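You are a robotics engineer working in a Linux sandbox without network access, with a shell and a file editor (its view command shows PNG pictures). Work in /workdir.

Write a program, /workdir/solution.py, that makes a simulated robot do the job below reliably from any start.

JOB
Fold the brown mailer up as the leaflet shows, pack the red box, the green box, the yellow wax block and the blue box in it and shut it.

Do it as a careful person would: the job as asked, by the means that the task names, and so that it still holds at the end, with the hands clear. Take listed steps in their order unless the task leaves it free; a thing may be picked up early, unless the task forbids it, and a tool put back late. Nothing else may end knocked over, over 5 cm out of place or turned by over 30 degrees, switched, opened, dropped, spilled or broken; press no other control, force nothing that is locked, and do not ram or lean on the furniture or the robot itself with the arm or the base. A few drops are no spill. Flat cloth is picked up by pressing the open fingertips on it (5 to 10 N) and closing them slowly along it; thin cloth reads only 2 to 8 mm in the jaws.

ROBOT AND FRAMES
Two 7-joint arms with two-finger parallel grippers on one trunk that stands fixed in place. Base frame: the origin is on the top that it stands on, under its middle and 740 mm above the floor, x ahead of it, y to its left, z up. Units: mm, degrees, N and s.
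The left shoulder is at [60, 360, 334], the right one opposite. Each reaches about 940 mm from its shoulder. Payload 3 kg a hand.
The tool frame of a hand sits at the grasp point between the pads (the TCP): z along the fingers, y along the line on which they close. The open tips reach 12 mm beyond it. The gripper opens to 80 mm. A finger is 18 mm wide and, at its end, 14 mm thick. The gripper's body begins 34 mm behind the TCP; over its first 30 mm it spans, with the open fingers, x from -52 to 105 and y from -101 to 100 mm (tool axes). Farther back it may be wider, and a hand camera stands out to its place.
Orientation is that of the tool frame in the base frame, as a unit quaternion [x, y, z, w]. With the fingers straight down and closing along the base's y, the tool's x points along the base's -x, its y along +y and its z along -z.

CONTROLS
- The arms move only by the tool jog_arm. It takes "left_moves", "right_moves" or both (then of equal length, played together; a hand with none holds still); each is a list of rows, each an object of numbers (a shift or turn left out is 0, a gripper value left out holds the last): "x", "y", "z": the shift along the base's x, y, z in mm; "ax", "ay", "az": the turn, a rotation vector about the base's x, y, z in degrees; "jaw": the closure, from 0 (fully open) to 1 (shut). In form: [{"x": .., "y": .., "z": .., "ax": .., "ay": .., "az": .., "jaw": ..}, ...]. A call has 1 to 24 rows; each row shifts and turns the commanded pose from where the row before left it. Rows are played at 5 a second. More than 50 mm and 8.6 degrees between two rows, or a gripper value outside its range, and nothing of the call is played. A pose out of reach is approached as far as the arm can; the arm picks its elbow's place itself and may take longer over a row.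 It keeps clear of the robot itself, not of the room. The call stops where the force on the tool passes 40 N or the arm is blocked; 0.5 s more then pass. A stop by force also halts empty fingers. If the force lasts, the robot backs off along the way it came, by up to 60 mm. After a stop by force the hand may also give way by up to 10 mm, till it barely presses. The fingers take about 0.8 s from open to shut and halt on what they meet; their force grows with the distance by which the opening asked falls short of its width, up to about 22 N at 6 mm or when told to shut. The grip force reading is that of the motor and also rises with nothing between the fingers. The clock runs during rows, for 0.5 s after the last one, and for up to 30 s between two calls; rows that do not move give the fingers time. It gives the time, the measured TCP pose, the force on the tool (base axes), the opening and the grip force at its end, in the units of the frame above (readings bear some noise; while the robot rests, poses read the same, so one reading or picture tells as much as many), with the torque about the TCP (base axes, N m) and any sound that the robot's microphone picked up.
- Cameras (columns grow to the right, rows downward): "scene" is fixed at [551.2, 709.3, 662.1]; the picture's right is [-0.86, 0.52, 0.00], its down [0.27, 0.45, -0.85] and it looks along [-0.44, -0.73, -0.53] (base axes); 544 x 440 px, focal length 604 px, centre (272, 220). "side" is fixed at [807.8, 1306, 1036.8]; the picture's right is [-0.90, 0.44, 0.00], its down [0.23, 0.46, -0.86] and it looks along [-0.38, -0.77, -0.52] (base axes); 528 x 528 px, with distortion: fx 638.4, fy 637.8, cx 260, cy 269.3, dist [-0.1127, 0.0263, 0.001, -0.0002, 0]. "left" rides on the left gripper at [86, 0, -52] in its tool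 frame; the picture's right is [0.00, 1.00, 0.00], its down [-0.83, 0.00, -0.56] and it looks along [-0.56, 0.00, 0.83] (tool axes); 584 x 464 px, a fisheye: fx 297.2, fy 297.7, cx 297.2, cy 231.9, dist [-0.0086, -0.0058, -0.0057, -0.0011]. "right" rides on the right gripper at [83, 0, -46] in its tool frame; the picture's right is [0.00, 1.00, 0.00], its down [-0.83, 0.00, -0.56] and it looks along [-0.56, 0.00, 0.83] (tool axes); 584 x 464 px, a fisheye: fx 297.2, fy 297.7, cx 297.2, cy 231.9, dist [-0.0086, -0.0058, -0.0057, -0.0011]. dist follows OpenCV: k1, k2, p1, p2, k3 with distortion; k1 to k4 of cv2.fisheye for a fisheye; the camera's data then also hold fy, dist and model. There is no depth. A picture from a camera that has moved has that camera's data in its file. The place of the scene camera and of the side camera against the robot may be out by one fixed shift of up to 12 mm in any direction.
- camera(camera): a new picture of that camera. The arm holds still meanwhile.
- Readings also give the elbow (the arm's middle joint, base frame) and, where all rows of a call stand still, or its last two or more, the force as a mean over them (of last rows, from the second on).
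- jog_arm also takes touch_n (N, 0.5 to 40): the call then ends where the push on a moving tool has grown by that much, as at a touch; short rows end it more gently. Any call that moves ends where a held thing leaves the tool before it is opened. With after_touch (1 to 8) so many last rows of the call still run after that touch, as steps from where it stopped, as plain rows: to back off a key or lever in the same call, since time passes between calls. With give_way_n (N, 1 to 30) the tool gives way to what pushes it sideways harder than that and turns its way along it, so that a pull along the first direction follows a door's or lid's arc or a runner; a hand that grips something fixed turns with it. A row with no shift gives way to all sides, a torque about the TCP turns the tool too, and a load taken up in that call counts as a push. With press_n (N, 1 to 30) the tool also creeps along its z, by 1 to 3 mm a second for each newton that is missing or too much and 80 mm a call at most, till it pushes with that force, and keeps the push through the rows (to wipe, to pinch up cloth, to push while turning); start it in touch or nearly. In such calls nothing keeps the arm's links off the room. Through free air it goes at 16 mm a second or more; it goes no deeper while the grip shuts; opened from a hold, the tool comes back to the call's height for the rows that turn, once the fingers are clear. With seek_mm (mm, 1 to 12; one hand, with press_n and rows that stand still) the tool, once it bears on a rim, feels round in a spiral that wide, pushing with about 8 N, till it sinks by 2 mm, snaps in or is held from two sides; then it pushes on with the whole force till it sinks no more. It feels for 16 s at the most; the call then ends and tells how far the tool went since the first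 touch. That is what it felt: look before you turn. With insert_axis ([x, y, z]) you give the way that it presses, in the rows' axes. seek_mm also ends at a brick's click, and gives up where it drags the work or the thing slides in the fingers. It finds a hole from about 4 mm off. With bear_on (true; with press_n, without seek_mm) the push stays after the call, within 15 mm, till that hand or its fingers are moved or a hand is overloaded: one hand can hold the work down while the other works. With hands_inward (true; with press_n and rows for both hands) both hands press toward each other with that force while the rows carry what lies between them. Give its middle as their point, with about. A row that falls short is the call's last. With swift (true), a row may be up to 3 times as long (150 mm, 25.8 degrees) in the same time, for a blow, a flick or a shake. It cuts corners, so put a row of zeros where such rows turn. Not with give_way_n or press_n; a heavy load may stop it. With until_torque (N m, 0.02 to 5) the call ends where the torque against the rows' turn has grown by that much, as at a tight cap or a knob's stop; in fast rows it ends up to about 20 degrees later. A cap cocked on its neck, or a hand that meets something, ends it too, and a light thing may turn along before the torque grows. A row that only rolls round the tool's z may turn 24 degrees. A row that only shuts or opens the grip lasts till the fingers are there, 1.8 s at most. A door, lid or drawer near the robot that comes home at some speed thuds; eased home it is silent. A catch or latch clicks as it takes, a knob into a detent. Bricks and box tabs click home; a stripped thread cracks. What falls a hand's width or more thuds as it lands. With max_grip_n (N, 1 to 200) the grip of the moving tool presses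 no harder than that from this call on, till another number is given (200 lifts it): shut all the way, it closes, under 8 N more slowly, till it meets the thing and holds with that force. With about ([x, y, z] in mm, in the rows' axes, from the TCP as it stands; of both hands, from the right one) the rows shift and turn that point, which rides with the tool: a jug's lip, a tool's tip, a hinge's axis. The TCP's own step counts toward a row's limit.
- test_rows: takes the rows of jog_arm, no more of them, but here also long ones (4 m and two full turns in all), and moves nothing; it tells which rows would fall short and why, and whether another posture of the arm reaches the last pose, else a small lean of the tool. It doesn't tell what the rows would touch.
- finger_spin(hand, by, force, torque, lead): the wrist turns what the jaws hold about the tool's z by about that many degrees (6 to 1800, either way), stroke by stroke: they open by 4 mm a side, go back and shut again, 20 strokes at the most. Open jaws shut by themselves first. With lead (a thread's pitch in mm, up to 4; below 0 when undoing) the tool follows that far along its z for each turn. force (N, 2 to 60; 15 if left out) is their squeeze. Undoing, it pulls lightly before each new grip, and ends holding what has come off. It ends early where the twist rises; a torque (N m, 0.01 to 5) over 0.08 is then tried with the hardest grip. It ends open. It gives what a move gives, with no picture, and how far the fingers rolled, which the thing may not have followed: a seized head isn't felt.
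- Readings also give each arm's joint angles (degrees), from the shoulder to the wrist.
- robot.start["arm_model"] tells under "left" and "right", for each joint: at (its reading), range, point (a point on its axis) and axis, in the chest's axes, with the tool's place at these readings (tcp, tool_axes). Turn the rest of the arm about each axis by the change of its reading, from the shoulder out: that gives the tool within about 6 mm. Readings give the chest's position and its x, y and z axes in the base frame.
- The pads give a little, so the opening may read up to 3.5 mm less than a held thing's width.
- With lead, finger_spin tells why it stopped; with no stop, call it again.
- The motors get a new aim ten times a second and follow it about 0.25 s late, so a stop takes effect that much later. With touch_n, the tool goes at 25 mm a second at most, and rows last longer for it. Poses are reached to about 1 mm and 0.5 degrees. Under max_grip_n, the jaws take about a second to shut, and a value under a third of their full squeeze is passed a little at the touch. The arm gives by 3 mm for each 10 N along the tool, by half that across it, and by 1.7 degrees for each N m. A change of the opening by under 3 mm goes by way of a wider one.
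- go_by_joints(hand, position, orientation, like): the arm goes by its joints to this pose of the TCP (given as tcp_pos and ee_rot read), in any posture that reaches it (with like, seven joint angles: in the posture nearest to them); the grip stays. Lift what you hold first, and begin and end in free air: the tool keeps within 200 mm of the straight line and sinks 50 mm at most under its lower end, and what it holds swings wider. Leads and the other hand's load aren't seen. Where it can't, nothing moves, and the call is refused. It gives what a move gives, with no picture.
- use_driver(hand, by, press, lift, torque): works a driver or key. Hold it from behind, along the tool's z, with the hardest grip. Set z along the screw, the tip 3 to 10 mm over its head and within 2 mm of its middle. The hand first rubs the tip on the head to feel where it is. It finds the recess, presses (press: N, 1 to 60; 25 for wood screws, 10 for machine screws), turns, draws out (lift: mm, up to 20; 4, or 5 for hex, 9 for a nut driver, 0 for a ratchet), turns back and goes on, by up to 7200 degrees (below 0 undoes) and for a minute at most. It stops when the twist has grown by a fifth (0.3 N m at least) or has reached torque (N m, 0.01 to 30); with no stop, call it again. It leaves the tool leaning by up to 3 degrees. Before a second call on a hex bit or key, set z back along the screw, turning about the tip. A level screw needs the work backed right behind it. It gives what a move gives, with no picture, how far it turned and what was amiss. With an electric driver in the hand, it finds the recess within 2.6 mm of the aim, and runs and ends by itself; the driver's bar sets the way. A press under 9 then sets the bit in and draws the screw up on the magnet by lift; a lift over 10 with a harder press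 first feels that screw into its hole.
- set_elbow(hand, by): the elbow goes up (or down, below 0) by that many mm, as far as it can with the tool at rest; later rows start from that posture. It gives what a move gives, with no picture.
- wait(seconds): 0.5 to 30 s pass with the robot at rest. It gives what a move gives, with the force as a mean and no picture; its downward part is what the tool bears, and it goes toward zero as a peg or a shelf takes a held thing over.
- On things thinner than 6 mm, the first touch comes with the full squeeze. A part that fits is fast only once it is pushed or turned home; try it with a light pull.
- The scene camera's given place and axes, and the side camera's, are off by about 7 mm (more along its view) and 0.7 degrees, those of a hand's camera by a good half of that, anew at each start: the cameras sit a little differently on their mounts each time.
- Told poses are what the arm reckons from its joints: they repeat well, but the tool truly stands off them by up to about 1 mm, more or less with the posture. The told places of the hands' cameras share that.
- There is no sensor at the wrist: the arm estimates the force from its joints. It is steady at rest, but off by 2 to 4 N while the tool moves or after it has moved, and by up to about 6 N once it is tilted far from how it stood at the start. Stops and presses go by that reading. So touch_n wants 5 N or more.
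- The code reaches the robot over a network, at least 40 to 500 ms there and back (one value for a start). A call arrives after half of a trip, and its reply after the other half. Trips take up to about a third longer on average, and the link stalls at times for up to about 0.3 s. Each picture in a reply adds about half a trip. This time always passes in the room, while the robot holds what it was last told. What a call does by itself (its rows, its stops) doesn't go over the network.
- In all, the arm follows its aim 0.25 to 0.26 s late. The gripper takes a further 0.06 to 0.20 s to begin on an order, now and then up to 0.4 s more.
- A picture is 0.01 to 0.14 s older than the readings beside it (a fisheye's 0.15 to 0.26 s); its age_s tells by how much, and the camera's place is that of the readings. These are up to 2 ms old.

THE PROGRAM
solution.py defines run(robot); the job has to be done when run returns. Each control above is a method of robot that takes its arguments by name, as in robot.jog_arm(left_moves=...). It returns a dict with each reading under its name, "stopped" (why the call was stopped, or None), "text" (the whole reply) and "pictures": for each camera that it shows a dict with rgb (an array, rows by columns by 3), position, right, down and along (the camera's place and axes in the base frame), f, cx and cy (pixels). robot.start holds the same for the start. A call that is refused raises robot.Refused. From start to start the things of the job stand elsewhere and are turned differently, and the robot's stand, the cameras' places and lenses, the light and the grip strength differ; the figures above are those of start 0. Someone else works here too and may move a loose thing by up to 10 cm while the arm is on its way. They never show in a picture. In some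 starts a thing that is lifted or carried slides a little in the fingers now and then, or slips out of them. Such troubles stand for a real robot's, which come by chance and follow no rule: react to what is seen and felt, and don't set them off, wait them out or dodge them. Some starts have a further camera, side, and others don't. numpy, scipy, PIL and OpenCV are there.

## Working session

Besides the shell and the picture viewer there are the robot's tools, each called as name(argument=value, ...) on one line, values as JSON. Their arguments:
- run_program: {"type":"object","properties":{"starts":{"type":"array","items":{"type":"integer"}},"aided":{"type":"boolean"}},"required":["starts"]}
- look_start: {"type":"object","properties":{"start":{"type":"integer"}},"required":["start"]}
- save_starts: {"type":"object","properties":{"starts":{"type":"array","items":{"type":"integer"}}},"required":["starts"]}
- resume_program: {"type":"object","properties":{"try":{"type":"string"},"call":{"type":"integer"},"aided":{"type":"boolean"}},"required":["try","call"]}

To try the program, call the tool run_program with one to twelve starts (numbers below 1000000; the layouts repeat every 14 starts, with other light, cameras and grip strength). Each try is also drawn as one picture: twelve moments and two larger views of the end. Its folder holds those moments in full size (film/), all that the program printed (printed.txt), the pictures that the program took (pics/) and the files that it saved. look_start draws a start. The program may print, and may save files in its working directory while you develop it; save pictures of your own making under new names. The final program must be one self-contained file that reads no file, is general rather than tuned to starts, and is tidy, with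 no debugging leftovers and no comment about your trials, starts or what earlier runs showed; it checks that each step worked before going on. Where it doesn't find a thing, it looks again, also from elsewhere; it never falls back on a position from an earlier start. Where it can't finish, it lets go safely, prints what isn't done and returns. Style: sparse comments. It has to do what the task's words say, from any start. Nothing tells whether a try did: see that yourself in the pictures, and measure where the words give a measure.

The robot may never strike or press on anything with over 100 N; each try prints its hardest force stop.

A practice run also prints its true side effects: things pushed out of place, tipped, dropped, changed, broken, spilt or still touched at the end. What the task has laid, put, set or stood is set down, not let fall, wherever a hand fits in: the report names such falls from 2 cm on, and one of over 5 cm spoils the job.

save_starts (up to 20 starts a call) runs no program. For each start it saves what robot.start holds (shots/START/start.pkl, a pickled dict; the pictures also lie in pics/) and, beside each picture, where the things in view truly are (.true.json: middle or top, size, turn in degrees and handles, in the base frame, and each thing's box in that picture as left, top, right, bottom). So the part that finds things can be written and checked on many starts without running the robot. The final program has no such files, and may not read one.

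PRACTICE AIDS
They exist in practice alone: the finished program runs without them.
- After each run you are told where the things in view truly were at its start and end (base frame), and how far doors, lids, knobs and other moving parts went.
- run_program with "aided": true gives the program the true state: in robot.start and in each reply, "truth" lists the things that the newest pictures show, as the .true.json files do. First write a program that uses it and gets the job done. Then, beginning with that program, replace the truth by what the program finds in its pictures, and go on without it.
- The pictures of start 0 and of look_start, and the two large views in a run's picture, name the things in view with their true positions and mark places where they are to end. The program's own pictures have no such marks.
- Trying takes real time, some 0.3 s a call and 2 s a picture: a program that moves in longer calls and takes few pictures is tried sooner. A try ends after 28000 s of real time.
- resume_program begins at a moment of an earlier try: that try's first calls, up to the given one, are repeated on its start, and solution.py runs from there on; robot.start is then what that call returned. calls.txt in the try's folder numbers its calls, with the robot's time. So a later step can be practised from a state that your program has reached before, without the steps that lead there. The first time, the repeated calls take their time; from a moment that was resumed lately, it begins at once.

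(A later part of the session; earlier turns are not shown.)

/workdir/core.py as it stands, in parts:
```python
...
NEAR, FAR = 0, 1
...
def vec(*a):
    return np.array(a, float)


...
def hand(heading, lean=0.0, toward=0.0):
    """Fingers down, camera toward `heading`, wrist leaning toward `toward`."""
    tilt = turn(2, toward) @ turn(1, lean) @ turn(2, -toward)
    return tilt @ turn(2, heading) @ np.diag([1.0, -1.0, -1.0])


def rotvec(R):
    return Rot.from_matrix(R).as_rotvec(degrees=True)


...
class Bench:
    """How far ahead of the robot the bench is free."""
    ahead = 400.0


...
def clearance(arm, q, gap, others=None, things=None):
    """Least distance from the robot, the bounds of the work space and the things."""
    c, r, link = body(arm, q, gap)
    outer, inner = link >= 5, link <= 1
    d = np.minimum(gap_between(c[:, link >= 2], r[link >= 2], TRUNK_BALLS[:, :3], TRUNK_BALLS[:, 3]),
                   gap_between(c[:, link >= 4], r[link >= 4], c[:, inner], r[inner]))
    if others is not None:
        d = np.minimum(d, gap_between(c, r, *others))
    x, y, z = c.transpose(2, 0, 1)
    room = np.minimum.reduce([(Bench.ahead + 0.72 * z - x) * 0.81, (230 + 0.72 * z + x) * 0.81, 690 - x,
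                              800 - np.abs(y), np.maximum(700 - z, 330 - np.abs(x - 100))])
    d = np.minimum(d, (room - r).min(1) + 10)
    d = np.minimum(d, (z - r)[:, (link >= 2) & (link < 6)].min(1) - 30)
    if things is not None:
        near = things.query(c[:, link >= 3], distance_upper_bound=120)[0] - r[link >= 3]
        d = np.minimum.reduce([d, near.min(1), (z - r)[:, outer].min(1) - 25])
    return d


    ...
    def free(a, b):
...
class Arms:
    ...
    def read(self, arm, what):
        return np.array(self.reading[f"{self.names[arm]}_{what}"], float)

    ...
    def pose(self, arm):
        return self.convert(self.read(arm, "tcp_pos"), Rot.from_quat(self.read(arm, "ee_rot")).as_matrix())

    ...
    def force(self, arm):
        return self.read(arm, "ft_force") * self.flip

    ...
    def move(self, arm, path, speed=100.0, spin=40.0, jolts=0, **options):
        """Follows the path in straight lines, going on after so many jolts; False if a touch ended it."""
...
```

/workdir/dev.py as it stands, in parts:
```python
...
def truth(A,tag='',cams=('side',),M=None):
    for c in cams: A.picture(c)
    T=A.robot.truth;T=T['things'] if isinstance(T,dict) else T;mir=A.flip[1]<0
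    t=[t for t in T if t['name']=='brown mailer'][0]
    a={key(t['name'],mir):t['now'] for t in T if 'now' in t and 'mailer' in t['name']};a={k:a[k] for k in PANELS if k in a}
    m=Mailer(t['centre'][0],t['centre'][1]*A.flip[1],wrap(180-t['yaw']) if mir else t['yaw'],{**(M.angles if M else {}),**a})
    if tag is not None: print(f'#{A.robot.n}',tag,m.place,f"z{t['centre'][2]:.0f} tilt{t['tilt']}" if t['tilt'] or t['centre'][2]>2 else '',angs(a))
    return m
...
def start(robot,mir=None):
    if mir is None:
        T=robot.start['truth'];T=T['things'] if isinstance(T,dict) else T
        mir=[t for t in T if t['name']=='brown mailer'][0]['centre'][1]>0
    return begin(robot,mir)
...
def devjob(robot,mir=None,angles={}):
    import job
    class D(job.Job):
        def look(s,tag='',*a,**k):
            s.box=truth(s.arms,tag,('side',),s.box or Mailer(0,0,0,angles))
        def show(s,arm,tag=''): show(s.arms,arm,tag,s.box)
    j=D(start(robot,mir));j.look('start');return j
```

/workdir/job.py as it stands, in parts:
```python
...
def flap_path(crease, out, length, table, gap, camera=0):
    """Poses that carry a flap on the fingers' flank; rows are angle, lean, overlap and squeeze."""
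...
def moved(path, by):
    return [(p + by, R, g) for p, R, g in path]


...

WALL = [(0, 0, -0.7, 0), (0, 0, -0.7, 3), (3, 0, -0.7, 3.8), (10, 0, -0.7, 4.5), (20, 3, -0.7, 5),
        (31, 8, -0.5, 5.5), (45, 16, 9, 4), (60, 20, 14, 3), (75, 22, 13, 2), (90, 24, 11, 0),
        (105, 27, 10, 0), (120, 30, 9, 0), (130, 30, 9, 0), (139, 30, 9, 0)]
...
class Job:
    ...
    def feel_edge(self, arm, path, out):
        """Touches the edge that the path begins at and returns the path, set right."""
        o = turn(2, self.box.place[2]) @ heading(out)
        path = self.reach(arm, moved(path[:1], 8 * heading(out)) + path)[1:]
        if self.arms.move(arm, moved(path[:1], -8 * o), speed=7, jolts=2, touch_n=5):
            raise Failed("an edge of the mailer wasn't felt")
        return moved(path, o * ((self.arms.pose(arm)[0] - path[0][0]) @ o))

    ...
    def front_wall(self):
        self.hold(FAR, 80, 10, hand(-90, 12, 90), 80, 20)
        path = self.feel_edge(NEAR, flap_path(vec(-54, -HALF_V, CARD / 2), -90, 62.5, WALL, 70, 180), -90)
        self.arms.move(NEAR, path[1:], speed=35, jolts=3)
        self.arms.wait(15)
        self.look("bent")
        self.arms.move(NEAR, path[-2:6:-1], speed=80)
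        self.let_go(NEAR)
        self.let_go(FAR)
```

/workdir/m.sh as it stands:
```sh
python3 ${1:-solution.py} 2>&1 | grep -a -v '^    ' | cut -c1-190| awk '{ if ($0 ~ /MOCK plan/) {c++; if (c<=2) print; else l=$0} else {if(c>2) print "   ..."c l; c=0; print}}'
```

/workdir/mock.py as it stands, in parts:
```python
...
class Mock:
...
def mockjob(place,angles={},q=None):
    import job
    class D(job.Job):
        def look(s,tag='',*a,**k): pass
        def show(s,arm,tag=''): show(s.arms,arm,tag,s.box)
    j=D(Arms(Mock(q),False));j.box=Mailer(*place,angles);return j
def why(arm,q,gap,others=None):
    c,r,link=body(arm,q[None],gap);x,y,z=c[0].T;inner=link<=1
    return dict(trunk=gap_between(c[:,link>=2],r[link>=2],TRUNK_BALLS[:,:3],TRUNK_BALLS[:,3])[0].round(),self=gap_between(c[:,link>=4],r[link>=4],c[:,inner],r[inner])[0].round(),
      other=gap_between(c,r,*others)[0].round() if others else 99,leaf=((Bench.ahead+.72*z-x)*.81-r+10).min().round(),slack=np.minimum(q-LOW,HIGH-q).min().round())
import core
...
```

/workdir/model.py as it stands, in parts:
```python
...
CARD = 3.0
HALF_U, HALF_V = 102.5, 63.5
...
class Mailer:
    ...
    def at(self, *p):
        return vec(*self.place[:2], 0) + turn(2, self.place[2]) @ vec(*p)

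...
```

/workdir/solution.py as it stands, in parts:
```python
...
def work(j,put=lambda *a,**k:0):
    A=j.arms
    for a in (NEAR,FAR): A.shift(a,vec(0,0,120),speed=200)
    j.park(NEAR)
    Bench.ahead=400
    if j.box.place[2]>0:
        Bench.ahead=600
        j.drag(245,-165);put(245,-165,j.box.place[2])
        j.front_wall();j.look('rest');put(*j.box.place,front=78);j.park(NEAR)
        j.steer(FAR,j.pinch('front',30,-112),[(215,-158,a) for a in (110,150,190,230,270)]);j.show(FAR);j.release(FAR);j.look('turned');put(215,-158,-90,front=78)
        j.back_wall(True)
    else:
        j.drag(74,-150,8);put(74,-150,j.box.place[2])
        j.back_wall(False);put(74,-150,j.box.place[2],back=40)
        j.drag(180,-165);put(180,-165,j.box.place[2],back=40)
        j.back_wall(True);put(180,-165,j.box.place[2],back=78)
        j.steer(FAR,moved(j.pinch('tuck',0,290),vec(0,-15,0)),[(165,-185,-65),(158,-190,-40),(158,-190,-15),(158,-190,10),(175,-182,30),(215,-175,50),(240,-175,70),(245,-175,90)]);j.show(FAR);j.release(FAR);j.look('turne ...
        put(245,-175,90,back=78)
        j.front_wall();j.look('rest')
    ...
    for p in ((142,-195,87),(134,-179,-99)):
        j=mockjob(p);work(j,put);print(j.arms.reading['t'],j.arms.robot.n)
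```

```bash
cd /workdir && python3 - <<'E'
s=open('core.py').read()
s=s.replace('''    """How far ahead of the robot the bench is free."""
    ahead = 400.0
''','''    """The bench is free up to the line x = ahead + skew * y."""
    ahead, skew = 400.0, 0.0
''')
s=s.replace("(Bench.ahead + 0.72 * z - x) * 0.81","(Bench.ahead + Bench.skew * np.clip(y, -330, 130) + 0.72 * z - x) * 0.8")
open('core.py','w').write(s)
s=open('dev.py').read()
s=s.replace("    j=D(start(robot,mir));j.look('start');return j","""    j=D(start(robot,mir));j.look('start');Bench.ahead=600
    if j.arms.flip[1]<0:
        import os;Bench.ahead,Bench.skew={1:(449,-.017),4:(439,.194),12:(378,-.268)}[int(os.getcwd().split('start')[1].split('_')[0].split('/')[0])%14]
    return j""")
open('dev.py','w').write(s)
s=open('solution.py').read()
s=s.replace("    Bench.ahead=400\n","").replace("        Bench.ahead=600\n","")
s=s.replace("        j=mockjob(p);","        Bench.ahead,Bench.skew=(600,0) if p[2]>0 else (439,.194)\n        j=mockjob(p);")
open('solution.py','w').write(s)
s=open('job.py').read()
s=s.replace('''WALL = [(0, 0, -0.7, 0), (0, 0, -0.7, 3), (3, 0, -0.7, 3.8), (10, 0, -0.7, 4.5), (20, 3, -0.7, 5),
        (31, 8, -0.5, 5.5), (45, 16, 9, 4), (60, 20, 14, 3), (75, 22, 13, 2)''','''WALL = [(0, 0, -0.7, 0), (0, 0, -0.7, 4.5), (3, 0, -0.7, 6), (10, 0, -0.7, 7.5), (20, 3, -0.7, 8.5),
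        (31, 8, -0.5, 9), (45, 16, 9, 7), (60, 20, 14, 5), (75, 22, 13, 2)''')
s=s.replace('''        path = self.feel_edge(NEAR, flap_path(vec(-54, -HALF_V, CARD / 2), -90, 62.5, WALL, 70, 180), -90)
        self.arms.move(NEAR, path[1:], speed=35, jolts=3)
''','''        path = flap_path(vec(0, -HALF_V, CARD / 2), -90, 62.5, WALL, 70, 180)
        path = self.feel_edge(NEAR, path[:6] + moved(path[6:7], vec(-30, 0, 0)) + moved(path[7:], vec(-56, 0, 0)), -90)
        self.arms.move(NEAR, path[1:6], speed=10, jolts=3)
        self.look("lifted");self.show(NEAR);self.show(FAR)
        self.arms.move(NEAR, path[6:], speed=35, jolts=3)
''').replace("hand(-90, 12, 90), 80, 20)","hand(-90, 12, 90), 80, 17)")
open('job.py','w').write(s)
E
sed -i 's/(Bench.ahead+.72/(Bench.ahead+Bench.skew*y+.72/' mock.py; ./m.sh | grep -v 'room 30\|room 2\|PUT\|route'
```

```text
  MOCK tight 1 N -7 67 [ 651.5 -225.9  396.7] [ 9.  8.  4. 98. -1. 73. 14.]
  MOCK plan N [ 280. -223.   44.] room 13 [ 14   1  16 160  -1  18  34] [-15  12  37 162  10  36  17] 19 {'other': (13, 8)}
#19  N t 45.4 [   0.1 -120.7   38.9] err [-0.1  0.1  0. ] F [0. 0. 0.] q [  4  15  23 157  -7  16  36] gap 70.0
#19  F t 45.4 [80.1 10.  15.1] err [0. 0. 0.] F [0. 0. 0.] q [ 66  28  -1 137 -49  14 -71] gap 80.0
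  MOCK plan F [ 141. -188.   49.] room 15 [  33   26   28  124  -21   35 -196] [ 92  30  -9 125  11  26 -16] 20 {'other': (15, 19)}
#31  F t 88.6 [-28.4 102.5  49.1] err [-0.3  0.   0.2] F [0. 0. 0.] q [ 92  30  -9 125  11  26 -16] gap 2.0
151.8 51
  MOCK tight 1 N -32 67 [ 651.5 -225.9  396.7] [ 9.  8.  4. 98. -1. 73. 14.]
  MOCK plan N [ 203. -145.  204.] room 8 [ 37   2  -8 159   1  19  37] [ 21  -1   8 151  35  92  18] 18 {'other': (16, 17), 'leaf': (8, 4)}
  MOCK plan F [ 242. -174.  114.] room 8 [ 80  17   2 131  16  35  60] [ 71  24  -1 120  14  42  50] 12 {'trunk': (8, 3)}
  MOCK plan F [ 133. -142.   15.] room 12 [ 75  16   7 137 -31  27 100] [ 80  30   1 132 -41  18 110] 5 {'trunk': (12, 0)}
  MOCK plan N [ 222. -146.   36.] room 13 [ 26   1  -6 131  20  90  21] [ 31  25   1 146  38  66   6] 14 {'leaf': (14, 11)}
#57  F t 157.4 [ 14.7 -28.7 223. ] err [-0.  0. -0.] F [0. 0. 0.] q [-43 -13 123 127  15  47 -20] gap 2.0
  MOCK plan N [ 283. -231.   44.] room 12 [ 10   1  20 160  -1  18  30] [-18  12  39 162   5  37  17] 19 {'other': (13, 8), 'leaf': (13, 4)}
#70  N t 185.6 [   0.1 -120.7   38.9] err [-0.1  0.1  0. ] F [0. 0. 0.] q [  1  15  25 157 -10  16  36] gap 70.0
#70  F t 185.6 [80.1 10.  15.1] err [0. 0. 0.] F [0. 0. 0.] q [ 67  29   0 136 -46  15 -69] gap 80.0
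211.2 75
```

run_program(starts=[0,4], aided=true)

```text
start 0: the program ran to its end; ended at 85 s after 40 calls; force stops 1, the hardest at 40 N; side effects: mailer is still touched; mailer front is still touched; picture: runs/030_start0/film.png
truly, at the start (base frame, mm): brown mailer middle [142.0, -195.0, 2.0], turned 87.0 degrees; red box middle [97.0, 179.0, 22.0], turned 89.0 degrees; brown mailer inside top [138.0, -195.0, 3.0], turned 87.0 degrees; green box middle [29.0, 179.0, 22.0], turned 89.0 degrees; yellow wax block middle [229.0, 177.0, 21.0], turned 89.0 degrees; blue box middle [164.0, 178.0, 21.0], turned 89.0 degrees
truly, at the end (base frame, mm): brown mailer middle [234.0, -167.0, 2.0], turned 88.0 degrees; red box middle [97.0, 179.0, 22.0], turned 89.0 degrees; brown mailer inside top [230.0, -167.0, 3.0], turned 88.0 degrees; green box middle [29.0, 179.0, 22.0], turned 89.0 degrees; yellow wax block middle [229.0, 177.0, 21.0], turned 89.0 degrees; blue box middle [164.0, 178.0, 21.0], turned 89.0 degrees; brown mailer front wall middle [329.0, -170.0, 1.0], turned to -0.9 degrees (shut 90.0, open 0.0); brown mailer right front ear middle [332.0, -42.0, 1.0], turned to 0.0 degrees (shut 90.0, open 0.0); brown mailer right outer wall middle [238.0, -32.0, 2.0], turned to 0.7 degrees (shut 90.0, open 0.0); brown mailer left front ear middle [324.0, -299.0, 1.0], turned to 0.3 degrees (shut 90.0, open 0.0); brown mailer right wall top middle [239.0, 2.0, 2.0], turned to 0.0 degrees (shut 90.0, open 0.0); brown mailer left outer wall middle [230.0, -302.0, 2.0], turned to -0.1 degrees (shut 90.0, open 0.0); brown mailer right inner wall middle [241.0, 37.0, 3.0], turned to -0.0 degrees (shut 90.0, open 0.0); brown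 mailer back wall middle [138.0, -164.0, 2.0], turned to -0.1 degrees (shut 90.0, open 0.0); brown mailer left wall top middle [229.0, -337.0, 2.0], turned to 0.0 degrees (shut 90.0, open 0.0); brown mailer right back ear middle [144.0, -36.0, 2.0], turned to 0.0 degrees (shut 90.0, open 0.0)
truly, parts that move: brown mailer left front ear turns from 90 (shut) to 0 (open) degrees: -0 at the start, -0 to 0.3 on the way, 0.3 at the end; brown mailer left inner wall turns from 90 (shut) to 0 (open) degrees: 0 at the start, 0 to 0 on the way, -0 at the end; brown mailer left wall top turns from 90 (shut) to 0 (open) degrees: 0 at the start, 0 to 0 on the way, 0 at the end; brown mailer left outer wall turns from 90 (shut) to 0 (open) degrees: 0 at the start, -0.1 to 0 on the way, -0.1 at the end; brown mailer front wall turns from 90 (shut) to 0 (open) degrees: 0 at the start, -0.9 to 0.4 on the way, -0.9 at the end; brown mailer back wall turns from 90 (shut) to 0 (open) degrees: -0 at the start, -0.1 to -0 on the way, -0.1 at the end; brown mailer right outer wall turns from 90 (shut) to 0 (open) degrees: 0 at the start, 0 to 0.7 on the way, 0.7 at the end; brown mailer right front ear turns from 90 (shut) to 0 (open) degrees: -0 at the start, -0 to -0 on the way, 0 at the end
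#1 start [ 142. -195.   87.]  
#11  [ 221. -172.   88.]  
#17  [ 238. -167.   89.]  
  !posture off 22 [ 14.   1.  16. 161.  -1.  18.  32.] [9.4, 1.0, 21.0, 161.0, -1.6, 17.9, 33.2]
#28 lifted [ 234. -168.   88.]  
#28  N t 49.1 [   3.2 -126.2   38.5] err [-0.1 -0.1 -0.4] F [ 0.8  0.2 -0.2] q [  6  15  22 158  -6  16  34] gap 70.0
#28  F t 49.1 [79.5  9.9 16.2] err [-2.5 -0.8 -0.2] F [-3.1  4.3 15.5] q [ 65  28   2 137 -49  15 -68] gap 80.0
#31 bent [ 235. -168.   88.]  
#35 rest [ 235. -168.   88.]  
  ! 40 jog_arm ['stopped in row 3 (left hand): force at 40 N']
FAILED the left arm stopped in row 3 (left hand): the force on the tool passed its limit at 40 N (the readings are from after the stop); the commanded pose is now the measured one

start 4: the program ran to its end; ended at 98 s after 49 calls; force stops 0; side effects: mailer is still touched; picture: runs/030_start4/film.png
truly, at the start (base frame, mm): brown mailer middle [50.0, 169.0, 2.0], turned -84.0 degrees; red box middle [141.0, -206.0, 22.0], turned -87.0 degrees; brown mailer inside top [54.0, 170.0, 3.0], turned -84.0 degrees; green box middle [209.0, -203.0, 22.0], turned -87.0 degrees; yellow wax block middle [10.0, -212.0, 21.0], turned -87.0 degrees; blue box middle [74.0, -209.0, 21.0], turned -87.0 degrees; mailer leaflet middle [522.0, 81.0, 133.0], turned -79.0 degrees; yellow cloth middle [338.0, -612.0, 13.0], its own corners [[389.0, -664.0, 5.0], [432.0, -559.0, 1.0], [262.0, -519.0, 1.0], [246.0, -716.0, 1.0]], 40% lying open; teal t-shirt middle [426.0, -388.0, 35.0], its own corners (two of the hem, then the upper outer ends) [[431.0, -307.0, 2.0], [449.0, -383.0, 1.0], [328.0, -404.0, 1.0], [499.0, -327.0, 3.0]], the middle of its top edge [374.0, -480.0, 2.0], 17% lying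 open; red towel middle [125.0, -609.0, 19.0], its own corners [[29.0, -660.0, 18.0], [54.0, -528.0, 3.0], [64.0, -531.0, 18.0], [149.0, -681.0, 41.0]], 29% lying open; brown mailer right lid wing middle [252.0, 75.0, 2.0], turned to 0.0 degrees (shut 90.0, open 0.0); brown mailer tuck flap middle [329.0, 199.0, 2.0], turned to -0.0 degrees (shut 90.0, open 0.0)
truly, at the end (base frame, mm): brown mailer middle [178.0, 167.0, 2.0], turned -87.0 degrees; red box middle [141.0, -206.0, 22.0], turned -87.0 degrees; brown mailer inside top [182.0, 168.0, 3.0], turned -87.0 degrees; green box middle [209.0, -203.0, 22.0], turned -87.0 degrees; yellow wax block middle [10.0, -212.0, 21.0], turned -87.0 degrees; blue box middle [74.0, -209.0, 21.0], turned -87.0 degrees; brown mailer front wall middle [82.0, 162.0, 2.0], turned to 0.1 degrees (shut 90.0, open 0.0); brown mailer right front ear middle [90.0, 34.0, 2.0], turned to 0.1 degrees (shut 90.0, open 0.0); brown mailer right outer wall middle [185.0, 33.0, 2.0], turned to 0.0 degrees (shut 90.0, open 0.0); brown mailer back wall middle [273.0, 172.0, 2.0], turned to -0.2 degrees (shut 90.0, open 0.0); brown mailer left front ear middle [77.0, 291.0, 2.0], turned to 0.1 degrees (shut 90.0, open 0.0); brown mailer left outer wall middle [170.0, 302.0, 2.0], turned to 0.0 degrees (shut 90.0, open 0.0); brown mailer right wall top middle [187.0, -2.0, 2.0], turned to 0.0 degrees (shut 90.0, open 0.0); brown mailer right back ear middle [279.0, 44.0, 2.0], turned to 0.1 degrees (shut 90.0, open 0.0); brown mailer left wall top middle [168.0, 337.0, 2.0], turned to 0.1 degrees (shut 90.0, open 0.0); brown mailer right inner wall middle [189.0, -37.0, 2.0], turned to 0.0 degrees (shut 90.0, open 0.0)
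truly, parts that move: brown mailer right lid wing turns from 90 (shut) to 0 (open) degrees: 0 at the start, 0 to 0.3 on the way, 0.3 at the end; brown mailer tuck flap turns from 90 (shut) to 0 (open) degrees: -0 at the start, -0 to 7.9 on the way, 1 at the end; brown mailer left lid wing turns from 90 (shut) to 0 (open) degrees: 0 at the start, 0 to 0.2 on the way, 0.2 at the end; brown mailer back wall turns from 90 (shut) to 0 (open) degrees: -0 at the start, -2.4 to 11.3 on the way, -0.2 at the end; brown mailer lid turns from 90 (shut) to 0 (open) degrees: 0 at the start, 0 to 77.8 on the way, 0.1 at the end; brown mailer right back ear turns from 90 (shut) to 0 (open) degrees: 0 at the start, 0 to 0.1 on the way, 0.1 at the end; brown mailer left back ear turns from 90 (shut) to 0 (open) degrees: 0 at the start, 0 to 0.1 on the way, 0.1 at the end; brown mailer right outer wall turns from 90 (shut) to 0 (open) degrees: 0 at the start, 0 to 0 on the way, 0 at the end
#1 start [  50. -169.  -96.]  
#13  [  79. -149.  -95.]  
  ! 24 jog_arm ['left hand out of reach, approached as far as the arm can: row 12 (row 12: the arm would meet the other arm; short by 3.0 mm and 1.0 degrees)']
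#26 bent [  75. -151.  -95.]  back=11 lid=78 tuck=6
#29 rest [  75. -151.  -95.]  lid=38 tuck=2
#38  [ 168. -166.  -94.]  
#44  [ 178. -167.  -93.]  
FAILED the left arm finds no free way
```

```bash
cd /workdir && for r in 017 018; do echo == $r; cat runs/${r}_start9/solution.py | cut -c1-260; cut -c1-170 runs/${r}_start9/printed.txt | head -24; done; sed -n 22,29p runs/030_start0/calls.txt
```

```text
== 017
import sys;sys.path.insert(0,'/workdir')
from dev import *
from job import *
def run(robot):
    A=start(robot,False)
    M=truth(A,'start');A.shift(FAR,-6.5*UP,speed=20);show(A,FAR,'holder',M)
    o=M.at(0,-1,0)-M.at(0,0,0)
    p,R,g=A.aim[NEAR]
    A.move(NEAR,[(p-i*o+u*UP,R,g) for i,u in ((2.5,0),(3,2),(3.5,6),(4,11),(5,17),(7,22),(11,26))],speed=60)
    show(A,NEAR,'lift',M);truth(A,'');show(A,FAR,'holder',M)
    tab=[(45,5,7,0),(60,12,10,0),(75,18,10,0),(90,22,10,0),(105,25,10,0),(120,25,10,0),(130,25,10,0),(138,25,10,0)]
    w=M.path(flap_path(vec(0,-63.5,1.5),-90,62.5,tab,60))
    for a,b in ((0,4),(4,8)):
        A.move(NEAR,w[a:b],speed=30);show(A,NEAR,f'{tab[b-1][0]}',M);truth(A,'')
    A.wait(10);truth(A,'');show(A,FAR,'holder',M)
    A.move(NEAR,w[6:0:-1]+[backed(w[1],80)],speed=60);truth(A,'rest')
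#1 start [ 173. -145.   95.]  
#2 holder F t 43.0 [-0.3 34.1 17.5] err [0.  0.  6.2] F [-0.4  3.5 15.3] q [-18 -83 112 125  80  54  51] gap 80.0
#3 lift N t 45.1 [   0.1 -124.7   38.4] err [-0.3  0.5 -0.6] F [ 2.7 -1.6  2.7] q [  50   12   -3  166   11    2 -149] gap 60.0
#4  [ 172. -146.   95.]  front=2
#4 holder F t 45.1 [-1.  36.  17.3] err [-1.9 -0.8  6. ] F [-4.6  1.5 16.8] q [-18 -83 112 124  80  55  51] gap 80.0
#5 90 N t 48.3 [  0.4 -77.6  61.6] err [-0.2  0.4 -0.2] F [ 4.9 -1.5  1. ] q [  36    5   10  162   26   32 -163] gap 60.0
#6  [ 172. -146.   95.]  front=2
#7 138 N t 51.2 [  0.2 -39.   44.3] err [ 0.2  0.2 -0.5] F [ 1.7 -1.2  3.6] q [  37    8   13  165   33   30 -167] gap 60.0
#8  [ 172. -146.   95.]  front=2
#10  [ 172. -146.   95.]  front=2
#10 holder F t 62.2 [-1.1 35.6 17.3] err [-1.5 -0.9  6. ] F [-3.8  1.4 16.6] q [-18 -83 112 124  80  55  51] gap 80.0
#12 rest [ 172. -146.   95.]  front=2
== 018
import sys;sys.path.insert(0,'/workdir')
from dev import *
from job import *
def run(robot):
    A=start(robot,False)
    M=truth(A,'start');A.shift(FAR,-6.5*UP,speed=20);show(A,FAR,'holder',M)
    o=M.at(0,-1,0)-M.at(0,0,0)
    p,R,g=A.aim[NEAR]
    A.move(NEAR,[(p-i*o+u*UP,R,g) for i,u in ((3,0),(5,0),(6,2),(7,5),(8.5,9),(10,14),(12,19),(14,23),(16,26))],speed=60)
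    show(A,NEAR,'lift',M);truth(A,'');show(A,FAR,'holder',M)
    tab=[(45,5,7,0),(60,12,10,0),(75,18,10,0),(90,22,10,0),(105,25,10,0),(120,25,10,0),(130,25,10,0),(138,25,10,0)]
    w=M.path(flap_path(vec(0,-63.5,1.5),-90,62.5,tab,60))
    for a,b in ((0,4),(4,8)):
        A.move(NEAR,w[a:b],speed=30);show(A,NEAR,f'{tab[b-1][0]}',M);truth(A,'')
    A.wait(10);truth(A,'');show(A,FAR,'holder',M)
    A.move(NEAR,w[6:0:-1]+[backed(w[1],80)],speed=60);truth(A,'rest')
#1 start [ 173. -145.   95.]  
#2 holder F t 43.0 [-0.3 34.1 17.5] err [0.  0.  6.2] F [-0.4  3.6 15.4] q [-18 -83 112 125  80  54  51] gap 80.0
#3 lift N t 45.5 [   0.5 -125.3   39.8] err [5.2 1.3 0.8] F [16.5 -0.7  2.7] q [  50   12   -3  167   11    1 -149] gap 60.0
#4  [ 169. -146.   95.]  front=24
#4 holder F t 45.5 [-1.1 37.6 17.3] err [-3.5 -1.1  6. ] F [-7.8  1.4 15.1] q [-18 -82 111 124  80  55  51] gap 80.0
#5 90 N t 48.7 [  0.5 -78.1  61. ] err [ 0.3  0.5 -0.8] F [1. 0. 3.] q [  36    5    9  162   25   32 -163] gap 60.0
#6  [ 170. -146.   95.]  front=7
#7 138 N t 51.7 [  0.1 -39.   44.6] err [ 0.2  0.1 -0.2] F [ 1.2 -1.5  2.6] q [  38    8   13  165   33   30 -167] gap 60.0
#8  [ 170. -146.   95.]  front=7
#10  [ 170. -146.   95.]  front=7
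#10 holder F t 62.7 [-1.4 36.2 17.5] err [-2.  -1.2  6.2] F [-5.   0.  14.5] q [-18 -83 112 124  80  55  51] gap 80.0
#12 rest [ 170. -146.   95.]  front=7
22 39.0 s go_by_joints
23 40.0 s jog_arm
24 41.4 s jog_arm
25 42.6 s jog_arm
26 44.7 s jog_arm
27 49.1 s jog_arm
28 49.2 s camera
29 54.4 s jog_arm
```

View /workdir/runs/030_start4/film.png

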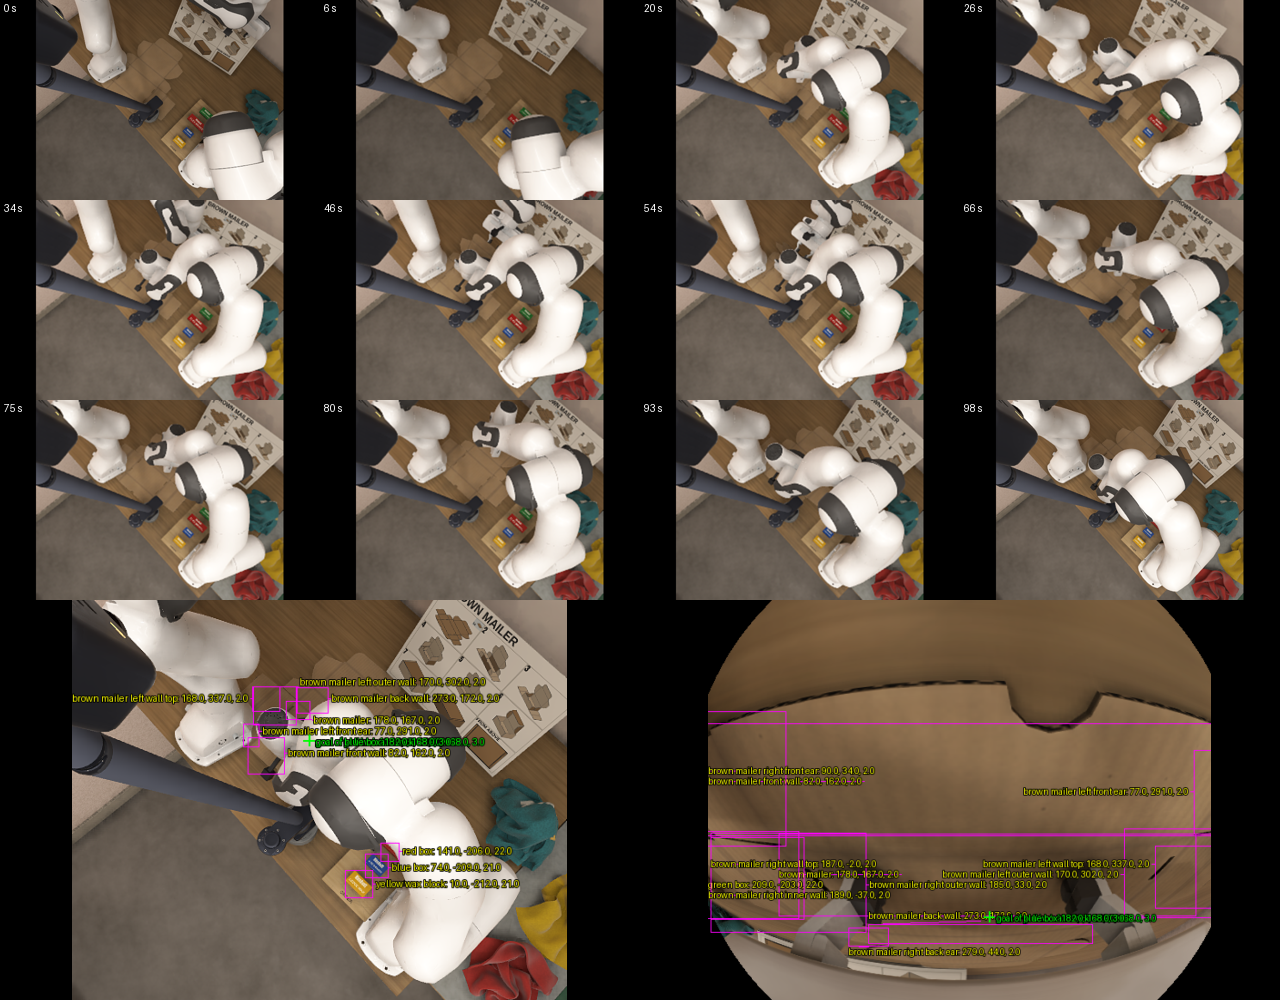

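```bash
cd /workdir && ls runs/030_start4/film runs/030_start4/pics | head -40; sed -n 24,40p runs/030_start4/calls.txt | tr '\n' ';'; cat > mont.py <<'E'
import sys,cv2,numpy as np
# mont.py out cols x0,y0,x1,y1 scale files...
out,cols,box,sc=sys.argv[1],int(sys.argv[2]),sys.argv[3],float(sys.argv[4]);ims=[]
for f in sys.argv[5:]:
    a=cv2.imread(f)
    if box!='-': x0,y0,x1,y1=map(int,box.split(','));a=a[y0:y1,x0:x1]
    ims.append(cv2.resize(a,None,fx=sc,fy=sc,interpolation=cv2.INTER_AREA if sc<1 else cv2.INTER_CUBIC))
h,w=max(a.shape[0] for a in ims),max(a.shape[1] for a in ims);S=np.zeros((h*((len(ims)+cols-1)//cols),w*cols,3),np.uint8)
for i,a in enumerate(ims): S[i//cols*h:i//cols*h+a.shape[0],i%cols*w:i%cols*w+a.shape[1]]=a
cv2.imwrite(out,S)
E
```

```text
runs/030_start4/film:
00_0s.png
01_6s.png
02_20s.png
03_26s.png
04_34s.png
05_46s.png
06_54s.png
07_66s.png
08_75s.png
09_80s.png
10_93s.png
11_98s.png

runs/030_start4/pics:
000_left.json
000_left.png
000_right.json
000_right.png
000_scene.json
000_scene.png
000_side.json
000_side.png
001_side.json
001_side.png
016_side.json
016_side.png
034_side.json
034_side.png
037_side.json
037_side.png
050_side.json
050_side.png
057_side.json
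057_side.png
24 48.6 s jog_arm;25 54.2 s wait;26 54.3 s camera;27 56.0 s jog_arm;28 57.4 s jog_arm;29 57.5 s camera;30 59.9 s go_by_joints;31 61.2 s jog_arm;32 66.2 s go_by_joints;33 67.5 s jog_arm;34 69.1 s jog_arm;35 74.5 s jog_arm;36 78.5 s jog_arm;37 79.7 s jog_arm;38 79.8 s camera;39 80.8 s go_by_joints;40 82.2 s jog_arm;
```

```bash
cd /workdir && python3 mont.py v/a.png 3 - 0.8 runs/030_start4/pics/0{34,37,50}_side.png runs/030_start4/film/0{6,7,8}*
```

```text
(no output)
```

View /workdir/v/a.png

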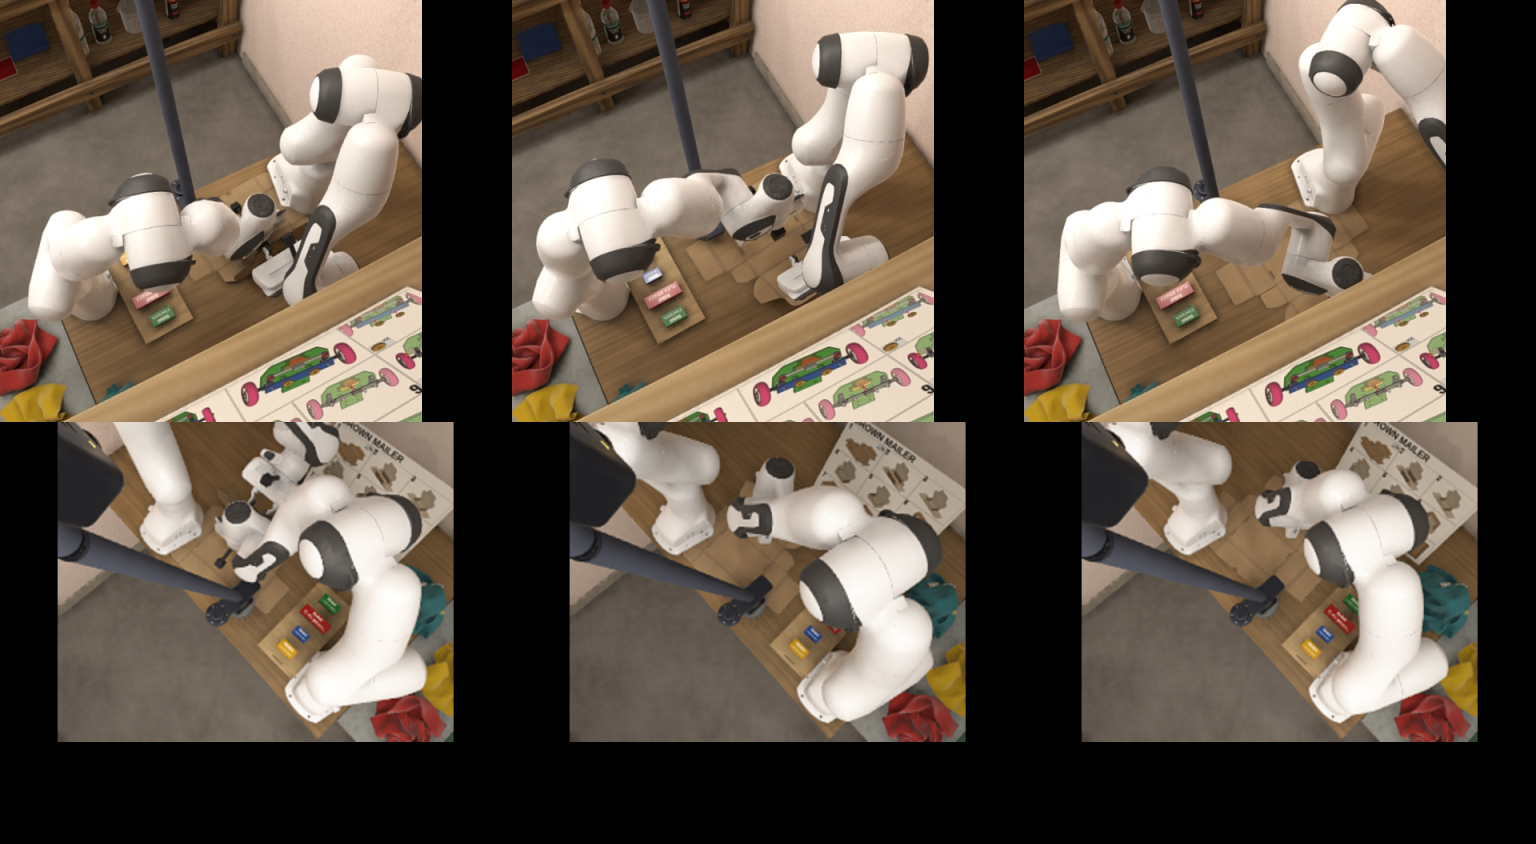

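```bash
cd /workdir
cp solution.py s_fold.py; cat > solution.py <<'E'
import sys;sys.path.insert(0,'/workdir')
from dev import *
from job import *
def run(robot):
    j=devjob(robot,False);A=j.arms;o=j.box.at(0,-1,0)-j.box.at(0,0,0)
    p,R,g=A.aim[NEAR];p[2]=12.7
    for sq,sp in ((3,60),(3,25),(3,10),(1.5,60),(5,60),(5,25),(5,10)):
        A.move(NEAR,[(p-sq*o,R,g)],speed=8);f=A.force(NEAR)
        A.move(NEAR,[(p-(sq+1.2)*o+11*UP,R,g)],speed=sp)
        m=truth(A,None);print(sq,sp,f,A.force(NEAR),m.angles['front'],m.place,A.pose(FAR)[0])
        A.move(NEAR,[(p+8*o+11*UP,R,g),(p+8*o+30*UP,R,g),(p-22*o+30*UP,R,g),(p-22*o+8*UP,R,g)]);A.move(NEAR,[(p-22*o-1*UP,R,g)],speed=20)
        A.move(NEAR,[(p-22*o+15*UP,R,g),(p+8*o+15*UP,R,g),(p+6*o,R,g)]);print('   flat',truth(A,None).angles['front'])
        A.move(NEAR,[(p-12*o,R,g)],speed=7,touch_n=5);p=p+o*((A.pose(NEAR)[0]-p)@o)
E
```

```text
(no output)
```

resume_program(try="030_start0", call=26, aided=true)

```text
start 0: the program ran to its end; ended at 108 s after 57 calls; force stops 0; side effects: mailer is still touched; mailer front is still touched; mailer right side is still touched; picture: runs/031_start0/film.png
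truly, at the start (base frame, mm): brown mailer middle [142.0, -195.0, 2.0], turned 87.0 degrees; red box middle [97.0, 179.0, 22.0], turned 89.0 degrees; brown mailer inside top [138.0, -195.0, 3.0], turned 87.0 degrees; green box middle [29.0, 179.0, 22.0], turned 89.0 degrees; yellow wax block middle [229.0, 177.0, 21.0], turned 89.0 degrees; blue box middle [164.0, 178.0, 21.0], turned 89.0 degrees
truly, at the end (base frame, mm): brown mailer middle [233.0, -169.0, 2.0], turned 88.0 degrees; red box middle [97.0, 179.0, 22.0], turned 89.0 degrees; brown mailer inside top [229.0, -168.0, 3.0], turned 88.0 degrees; green box middle [29.0, 179.0, 22.0], turned 89.0 degrees; yellow wax block middle [229.0, 177.0, 21.0], turned 89.0 degrees; blue box middle [164.0, 178.0, 21.0], turned 89.0 degrees; brown mailer front wall middle [329.0, -172.0, 2.0], turned to 0.2 degrees (shut 90.0, open 0.0); brown mailer right outer wall middle [239.0, -34.0, 2.0], turned to -0.0 degrees (shut 90.0, open 0.0); brown mailer right wall top middle [240.0, 1.0, 2.0], turned to 0.1 degrees (shut 90.0, open 0.0); brown mailer right back ear middle [144.0, -36.0, 2.0], turned to 0.2 degrees (shut 90.0, open 0.0); brown mailer right front ear middle [333.0, -44.0, 2.0], turned to 0.0 degrees (shut 90.0, open 0.0); brown mailer back wall middle [138.0, -165.0, 2.0], turned to 0.0 degrees (shut 90.0, open 0.0); brown mailer right inner wall middle [242.0, 35.0, 2.0], turned to -0.0 degrees (shut 90.0, open 0.0); brown mailer left front ear middle [322.0, -301.0, 2.0], turned to 0.1 degrees (shut 90.0, open 0.0); brown mailer right lid wing middle [47.0, -45.0, 2.0], turned to 0.2 degrees (shut 90.0, open 0.0); brown mailer left outer wall middle [228.0, -303.0, 2.0], turned to 0.0 degrees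 (shut 90.0, open 0.0)
truly, parts that move: brown mailer left front ear turns from 90 (shut) to 0 (open) degrees: -0 at the start, -0 to 0.1 on the way, 0.1 at the end; brown mailer left inner wall turns from 90 (shut) to 0 (open) degrees: 0 at the start, 0 to 0 on the way, 0 at the end; brown mailer left wall top turns from 90 (shut) to 0 (open) degrees: 0 at the start, 0 to 0 on the way, 0 at the end; brown mailer left outer wall turns from 90 (shut) to 0 (open) degrees: 0 at the start, 0 to 0 on the way, 0 at the end; brown mailer front wall turns from 90 (shut) to 0 (open) degrees: 0 at the start, -5.8 to 9.8 on the way, 0.2 at the end; brown mailer back wall turns from 90 (shut) to 0 (open) degrees: -0 at the start, -0 to 0.1 on the way, 0 at the end; brown mailer right outer wall turns from 90 (shut) to 0 (open) degrees: 0 at the start, 0 to 0.2 on the way, -0 at the end; brown mailer right front ear turns from 90 (shut) to 0 (open) degrees: -0 at the start, -0 to -0 on the way, 0 at the end
#1 start [ 238. -167.   89.]  
3 60 [ 6.9 -1.2 -0.6] [ 5.9  0.4 -3. ] 8.7 [ 237. -168.   89.] [228.7 -87.7  16.4]
   flat -0.8
3 25 [6.9 0.5 0.5] [ 5.5  0.6 -2.7] 7.7 [ 236. -168.   88.] [228.3 -88.   16.4]
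   flat -0.6
3 10 [ 6.8 -1.5 -0.8] [ 7.4 -2.1 -2.7] 9.1 [ 236. -168.   88.] [228.2 -88.1  16.4]
   flat -0.5
1.5 60 [ 3.9 -0.2  0.9] [ 5.3  0.5 -1.9] 8.2 [ 236. -168.   88.] [228.3 -88.2  16.4]
   flat -0.6
5 60 [10.5 -2.3 -1.5] [ 8.6 -1.1 -3. ] 8.8 [ 235. -168.   88.] [227.2 -87.9  16.3]
   flat -0.3
5 25 [11.7 -1.6 -1.7] [11.4 -2.5 -3.7] 9.6 [ 234. -168.   88.] [227.1 -88.2  16.3]
   flat -0.3
5 10 [11.7  1.9 -1. ] [11.3  0.9 -4.1] 9.8 [ 233. -169.   88.] [226.7 -88.7  16.3]
   flat -0.1
```

```bash
cd /workdir && cat > solution.py <<'E'
import sys;sys.path.insert(0,'/workdir')
from dev import *
from job import *
def run(robot):
    j=devjob(robot,False);A=j.arms;o=j.box.at(0,-1,0)-j.box.at(0,0,0)
    p,R,g=A.aim[NEAR];print(p,rotvec(R@hand(179).T));p[2]=12.7
    w=j.box.path(flap_path(vec(0, -HALF_V, CARD / 2), -90, 62.5, WALL, 70, 180));print([x[0] for x in w[:6]])
    for pause in (0,0,1,0):
        w=moved(w,o*((A.pose(NEAR)[0]-w[0][0])@o))
        if pause: A.move(NEAR,w[1:2],speed=10)
        A.move(NEAR,w[1+pause:4],speed=10)
        m=truth(A,None);print(pause,A.force(NEAR),m.angles['front'],m.place,A.pose(FAR)[0],A.pose(NEAR)[0])
        A.move(NEAR,[(p+8*o+11*UP,R,g),(p+8*o+30*UP,R,g),(p-22*o+30*UP,R,g),(p-22*o+8*UP,R,g)]);A.move(NEAR,[(p-22*o-0*UP,R,g)],speed=20)
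        A.move(NEAR,[(p-22*o+15*UP,R,g),(p+8*o+15*UP,R,g),(p+6*o,R,g)]);print('   flat',truth(A,None).angles['front'])
        A.move(NEAR,[(p-12*o,R,g)],speed=7,touch_n=5);p=p+o*((A.pose(NEAR)[0]-p)@o);print(A.pose(NEAR)[0])
E
```

```text
(no output)
```

resume_program(try="030_start0", call=26, aided=true)

```text
start 0: the program ran to its end; ended at 81 s after 30 calls; force stops 0; side effects: mailer is still touched; mailer front is still touched; mailer right side is still touched; picture: runs/032_start0/film.png
truly, at the start (base frame, mm): brown mailer middle [142.0, -195.0, 2.0], turned 87.0 degrees; red box middle [97.0, 179.0, 22.0], turned 89.0 degrees; brown mailer inside top [138.0, -195.0, 3.0], turned 87.0 degrees; green box middle [29.0, 179.0, 22.0], turned 89.0 degrees; yellow wax block middle [229.0, 177.0, 21.0], turned 89.0 degrees; blue box middle [164.0, 178.0, 21.0], turned 89.0 degrees
truly, at the end (base frame, mm): brown mailer middle [233.0, -168.0, 2.0], turned 88.0 degrees; red box middle [97.0, 179.0, 22.0], turned 89.0 degrees; brown mailer inside top [229.0, -168.0, 3.0], turned 88.0 degrees; green box middle [29.0, 179.0, 22.0], turned 89.0 degrees; yellow wax block middle [229.0, 177.0, 21.0], turned 89.0 degrees; blue box middle [164.0, 178.0, 21.0], turned 89.0 degrees; brown mailer front wall middle [328.0, -172.0, 2.0], turned to 0.4 degrees (shut 90.0, open 0.0); brown mailer right outer wall middle [239.0, -33.0, 2.0], turned to -0.0 degrees (shut 90.0, open 0.0); brown mailer right wall top middle [240.0, 1.0, 2.0], turned to 0.1 degrees (shut 90.0, open 0.0); brown mailer right back ear middle [144.0, -36.0, 2.0], turned to 0.1 degrees (shut 90.0, open 0.0); brown mailer right front ear middle [332.0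, -44.0, 2.0], turned to 0.0 degrees (shut 90.0, open 0.0); brown mailer back wall middle [137.0, -164.0, 2.0], turned to 0.0 degrees (shut 90.0, open 0.0); brown mailer right inner wall middle [241.0, 36.0, 2.0], turned to -0.0 degrees (shut 90.0, open 0.0); brown mailer left front ear middle [322.0, -301.0, 2.0], turned to 0.1 degrees (shut 90.0, open 0.0); brown mailer right lid wing middle [47.0, -45.0, 2.0], turned to 0.1 degrees (shut 90.0, open 0.0); brown mailer left outer wall middle [227.0, -303.0, 2.0], turned to 0.0 degrees (shut 90.0, open 0.0)
truly, parts that move: brown mailer front wall turns from 90 (shut) to 0 (open) degrees: 0.4 at the start, -3.1 to 10 on the way, 0.4 at the end; brown mailer right outer wall turns from 90 (shut) to 0 (open) degrees: -0 at the start, -0 to 0.1 on the way, -0 at the end; brown mailer right wall top turns from 90 (shut) to 0 (open) degrees: 0 at the start, 0 to 0.1 on the way, 0.1 at the end; brown mailer right back ear turns from 90 (shut) to 0 (open) degrees: 0 at the start, 0 to 0.2 on the way, 0.1 at the end; brown mailer right front ear turns from 90 (shut) to 0 (open) degrees: 0 at the start, 0 to 0 on the way, 0 at the end; brown mailer back wall turns from 90 (shut) to 0 (open) degrees: 0 at the start, 0 to 0 on the way, 0 at the end; brown mailer right inner wall turns from 90 (shut) to 0 (open) degrees: -0 at the start, -0 to -0 on the way, -0 at the end; brown mailer left front ear turns from 90 (shut) to 0 (open) degrees: 0 at the start, 0 to 0.1 on the way, 0.1 at the end
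#1 start [ 238. -167.   89.]  
[ 374.4 -169.7   13.3] [-0.1  0.   0.1]
[array([ 373. , -169.4,   12.7]), array([ 368.5, -169.3,   12.7]), array([ 367. , -169.3,   15.7]), array([ 364.9, -169.2,   22.3]), array([ 362.4, -169.2,   30.8]), array([ 358.8, -169.1,   38.9])]
0 [ 9.6 -2.2 -1.7] 8.5 [ 235. -168.   88.] [227.8 -87.9  16.4] [ 369.9 -169.6   23.1]
   flat -0.4
[ 371.7 -169.9   13.6]
0 [14.2 -1.9 -1.5] 8.6 [ 234. -168.   88.] [226.9 -88.   16.3] [ 369.  -170.2   22.7]
   flat -0.2
[ 371.1 -169.5   12.2]
1 [13.8 -3.1 -2.6] 10.0 [ 233. -168.   88.] [226.6 -88.4  16.3] [ 367.5 -170.    23.4]
   flat -0.2
[ 370.3 -170.5   13.6]
0 [15.4 -2.2 -1.9] 8.7 [ 232. -168.   88.] [226.4 -88.1  16.3] [ 367.4 -169.6   23.1]
   flat -0.2
[ 370. -169.   13.]
```

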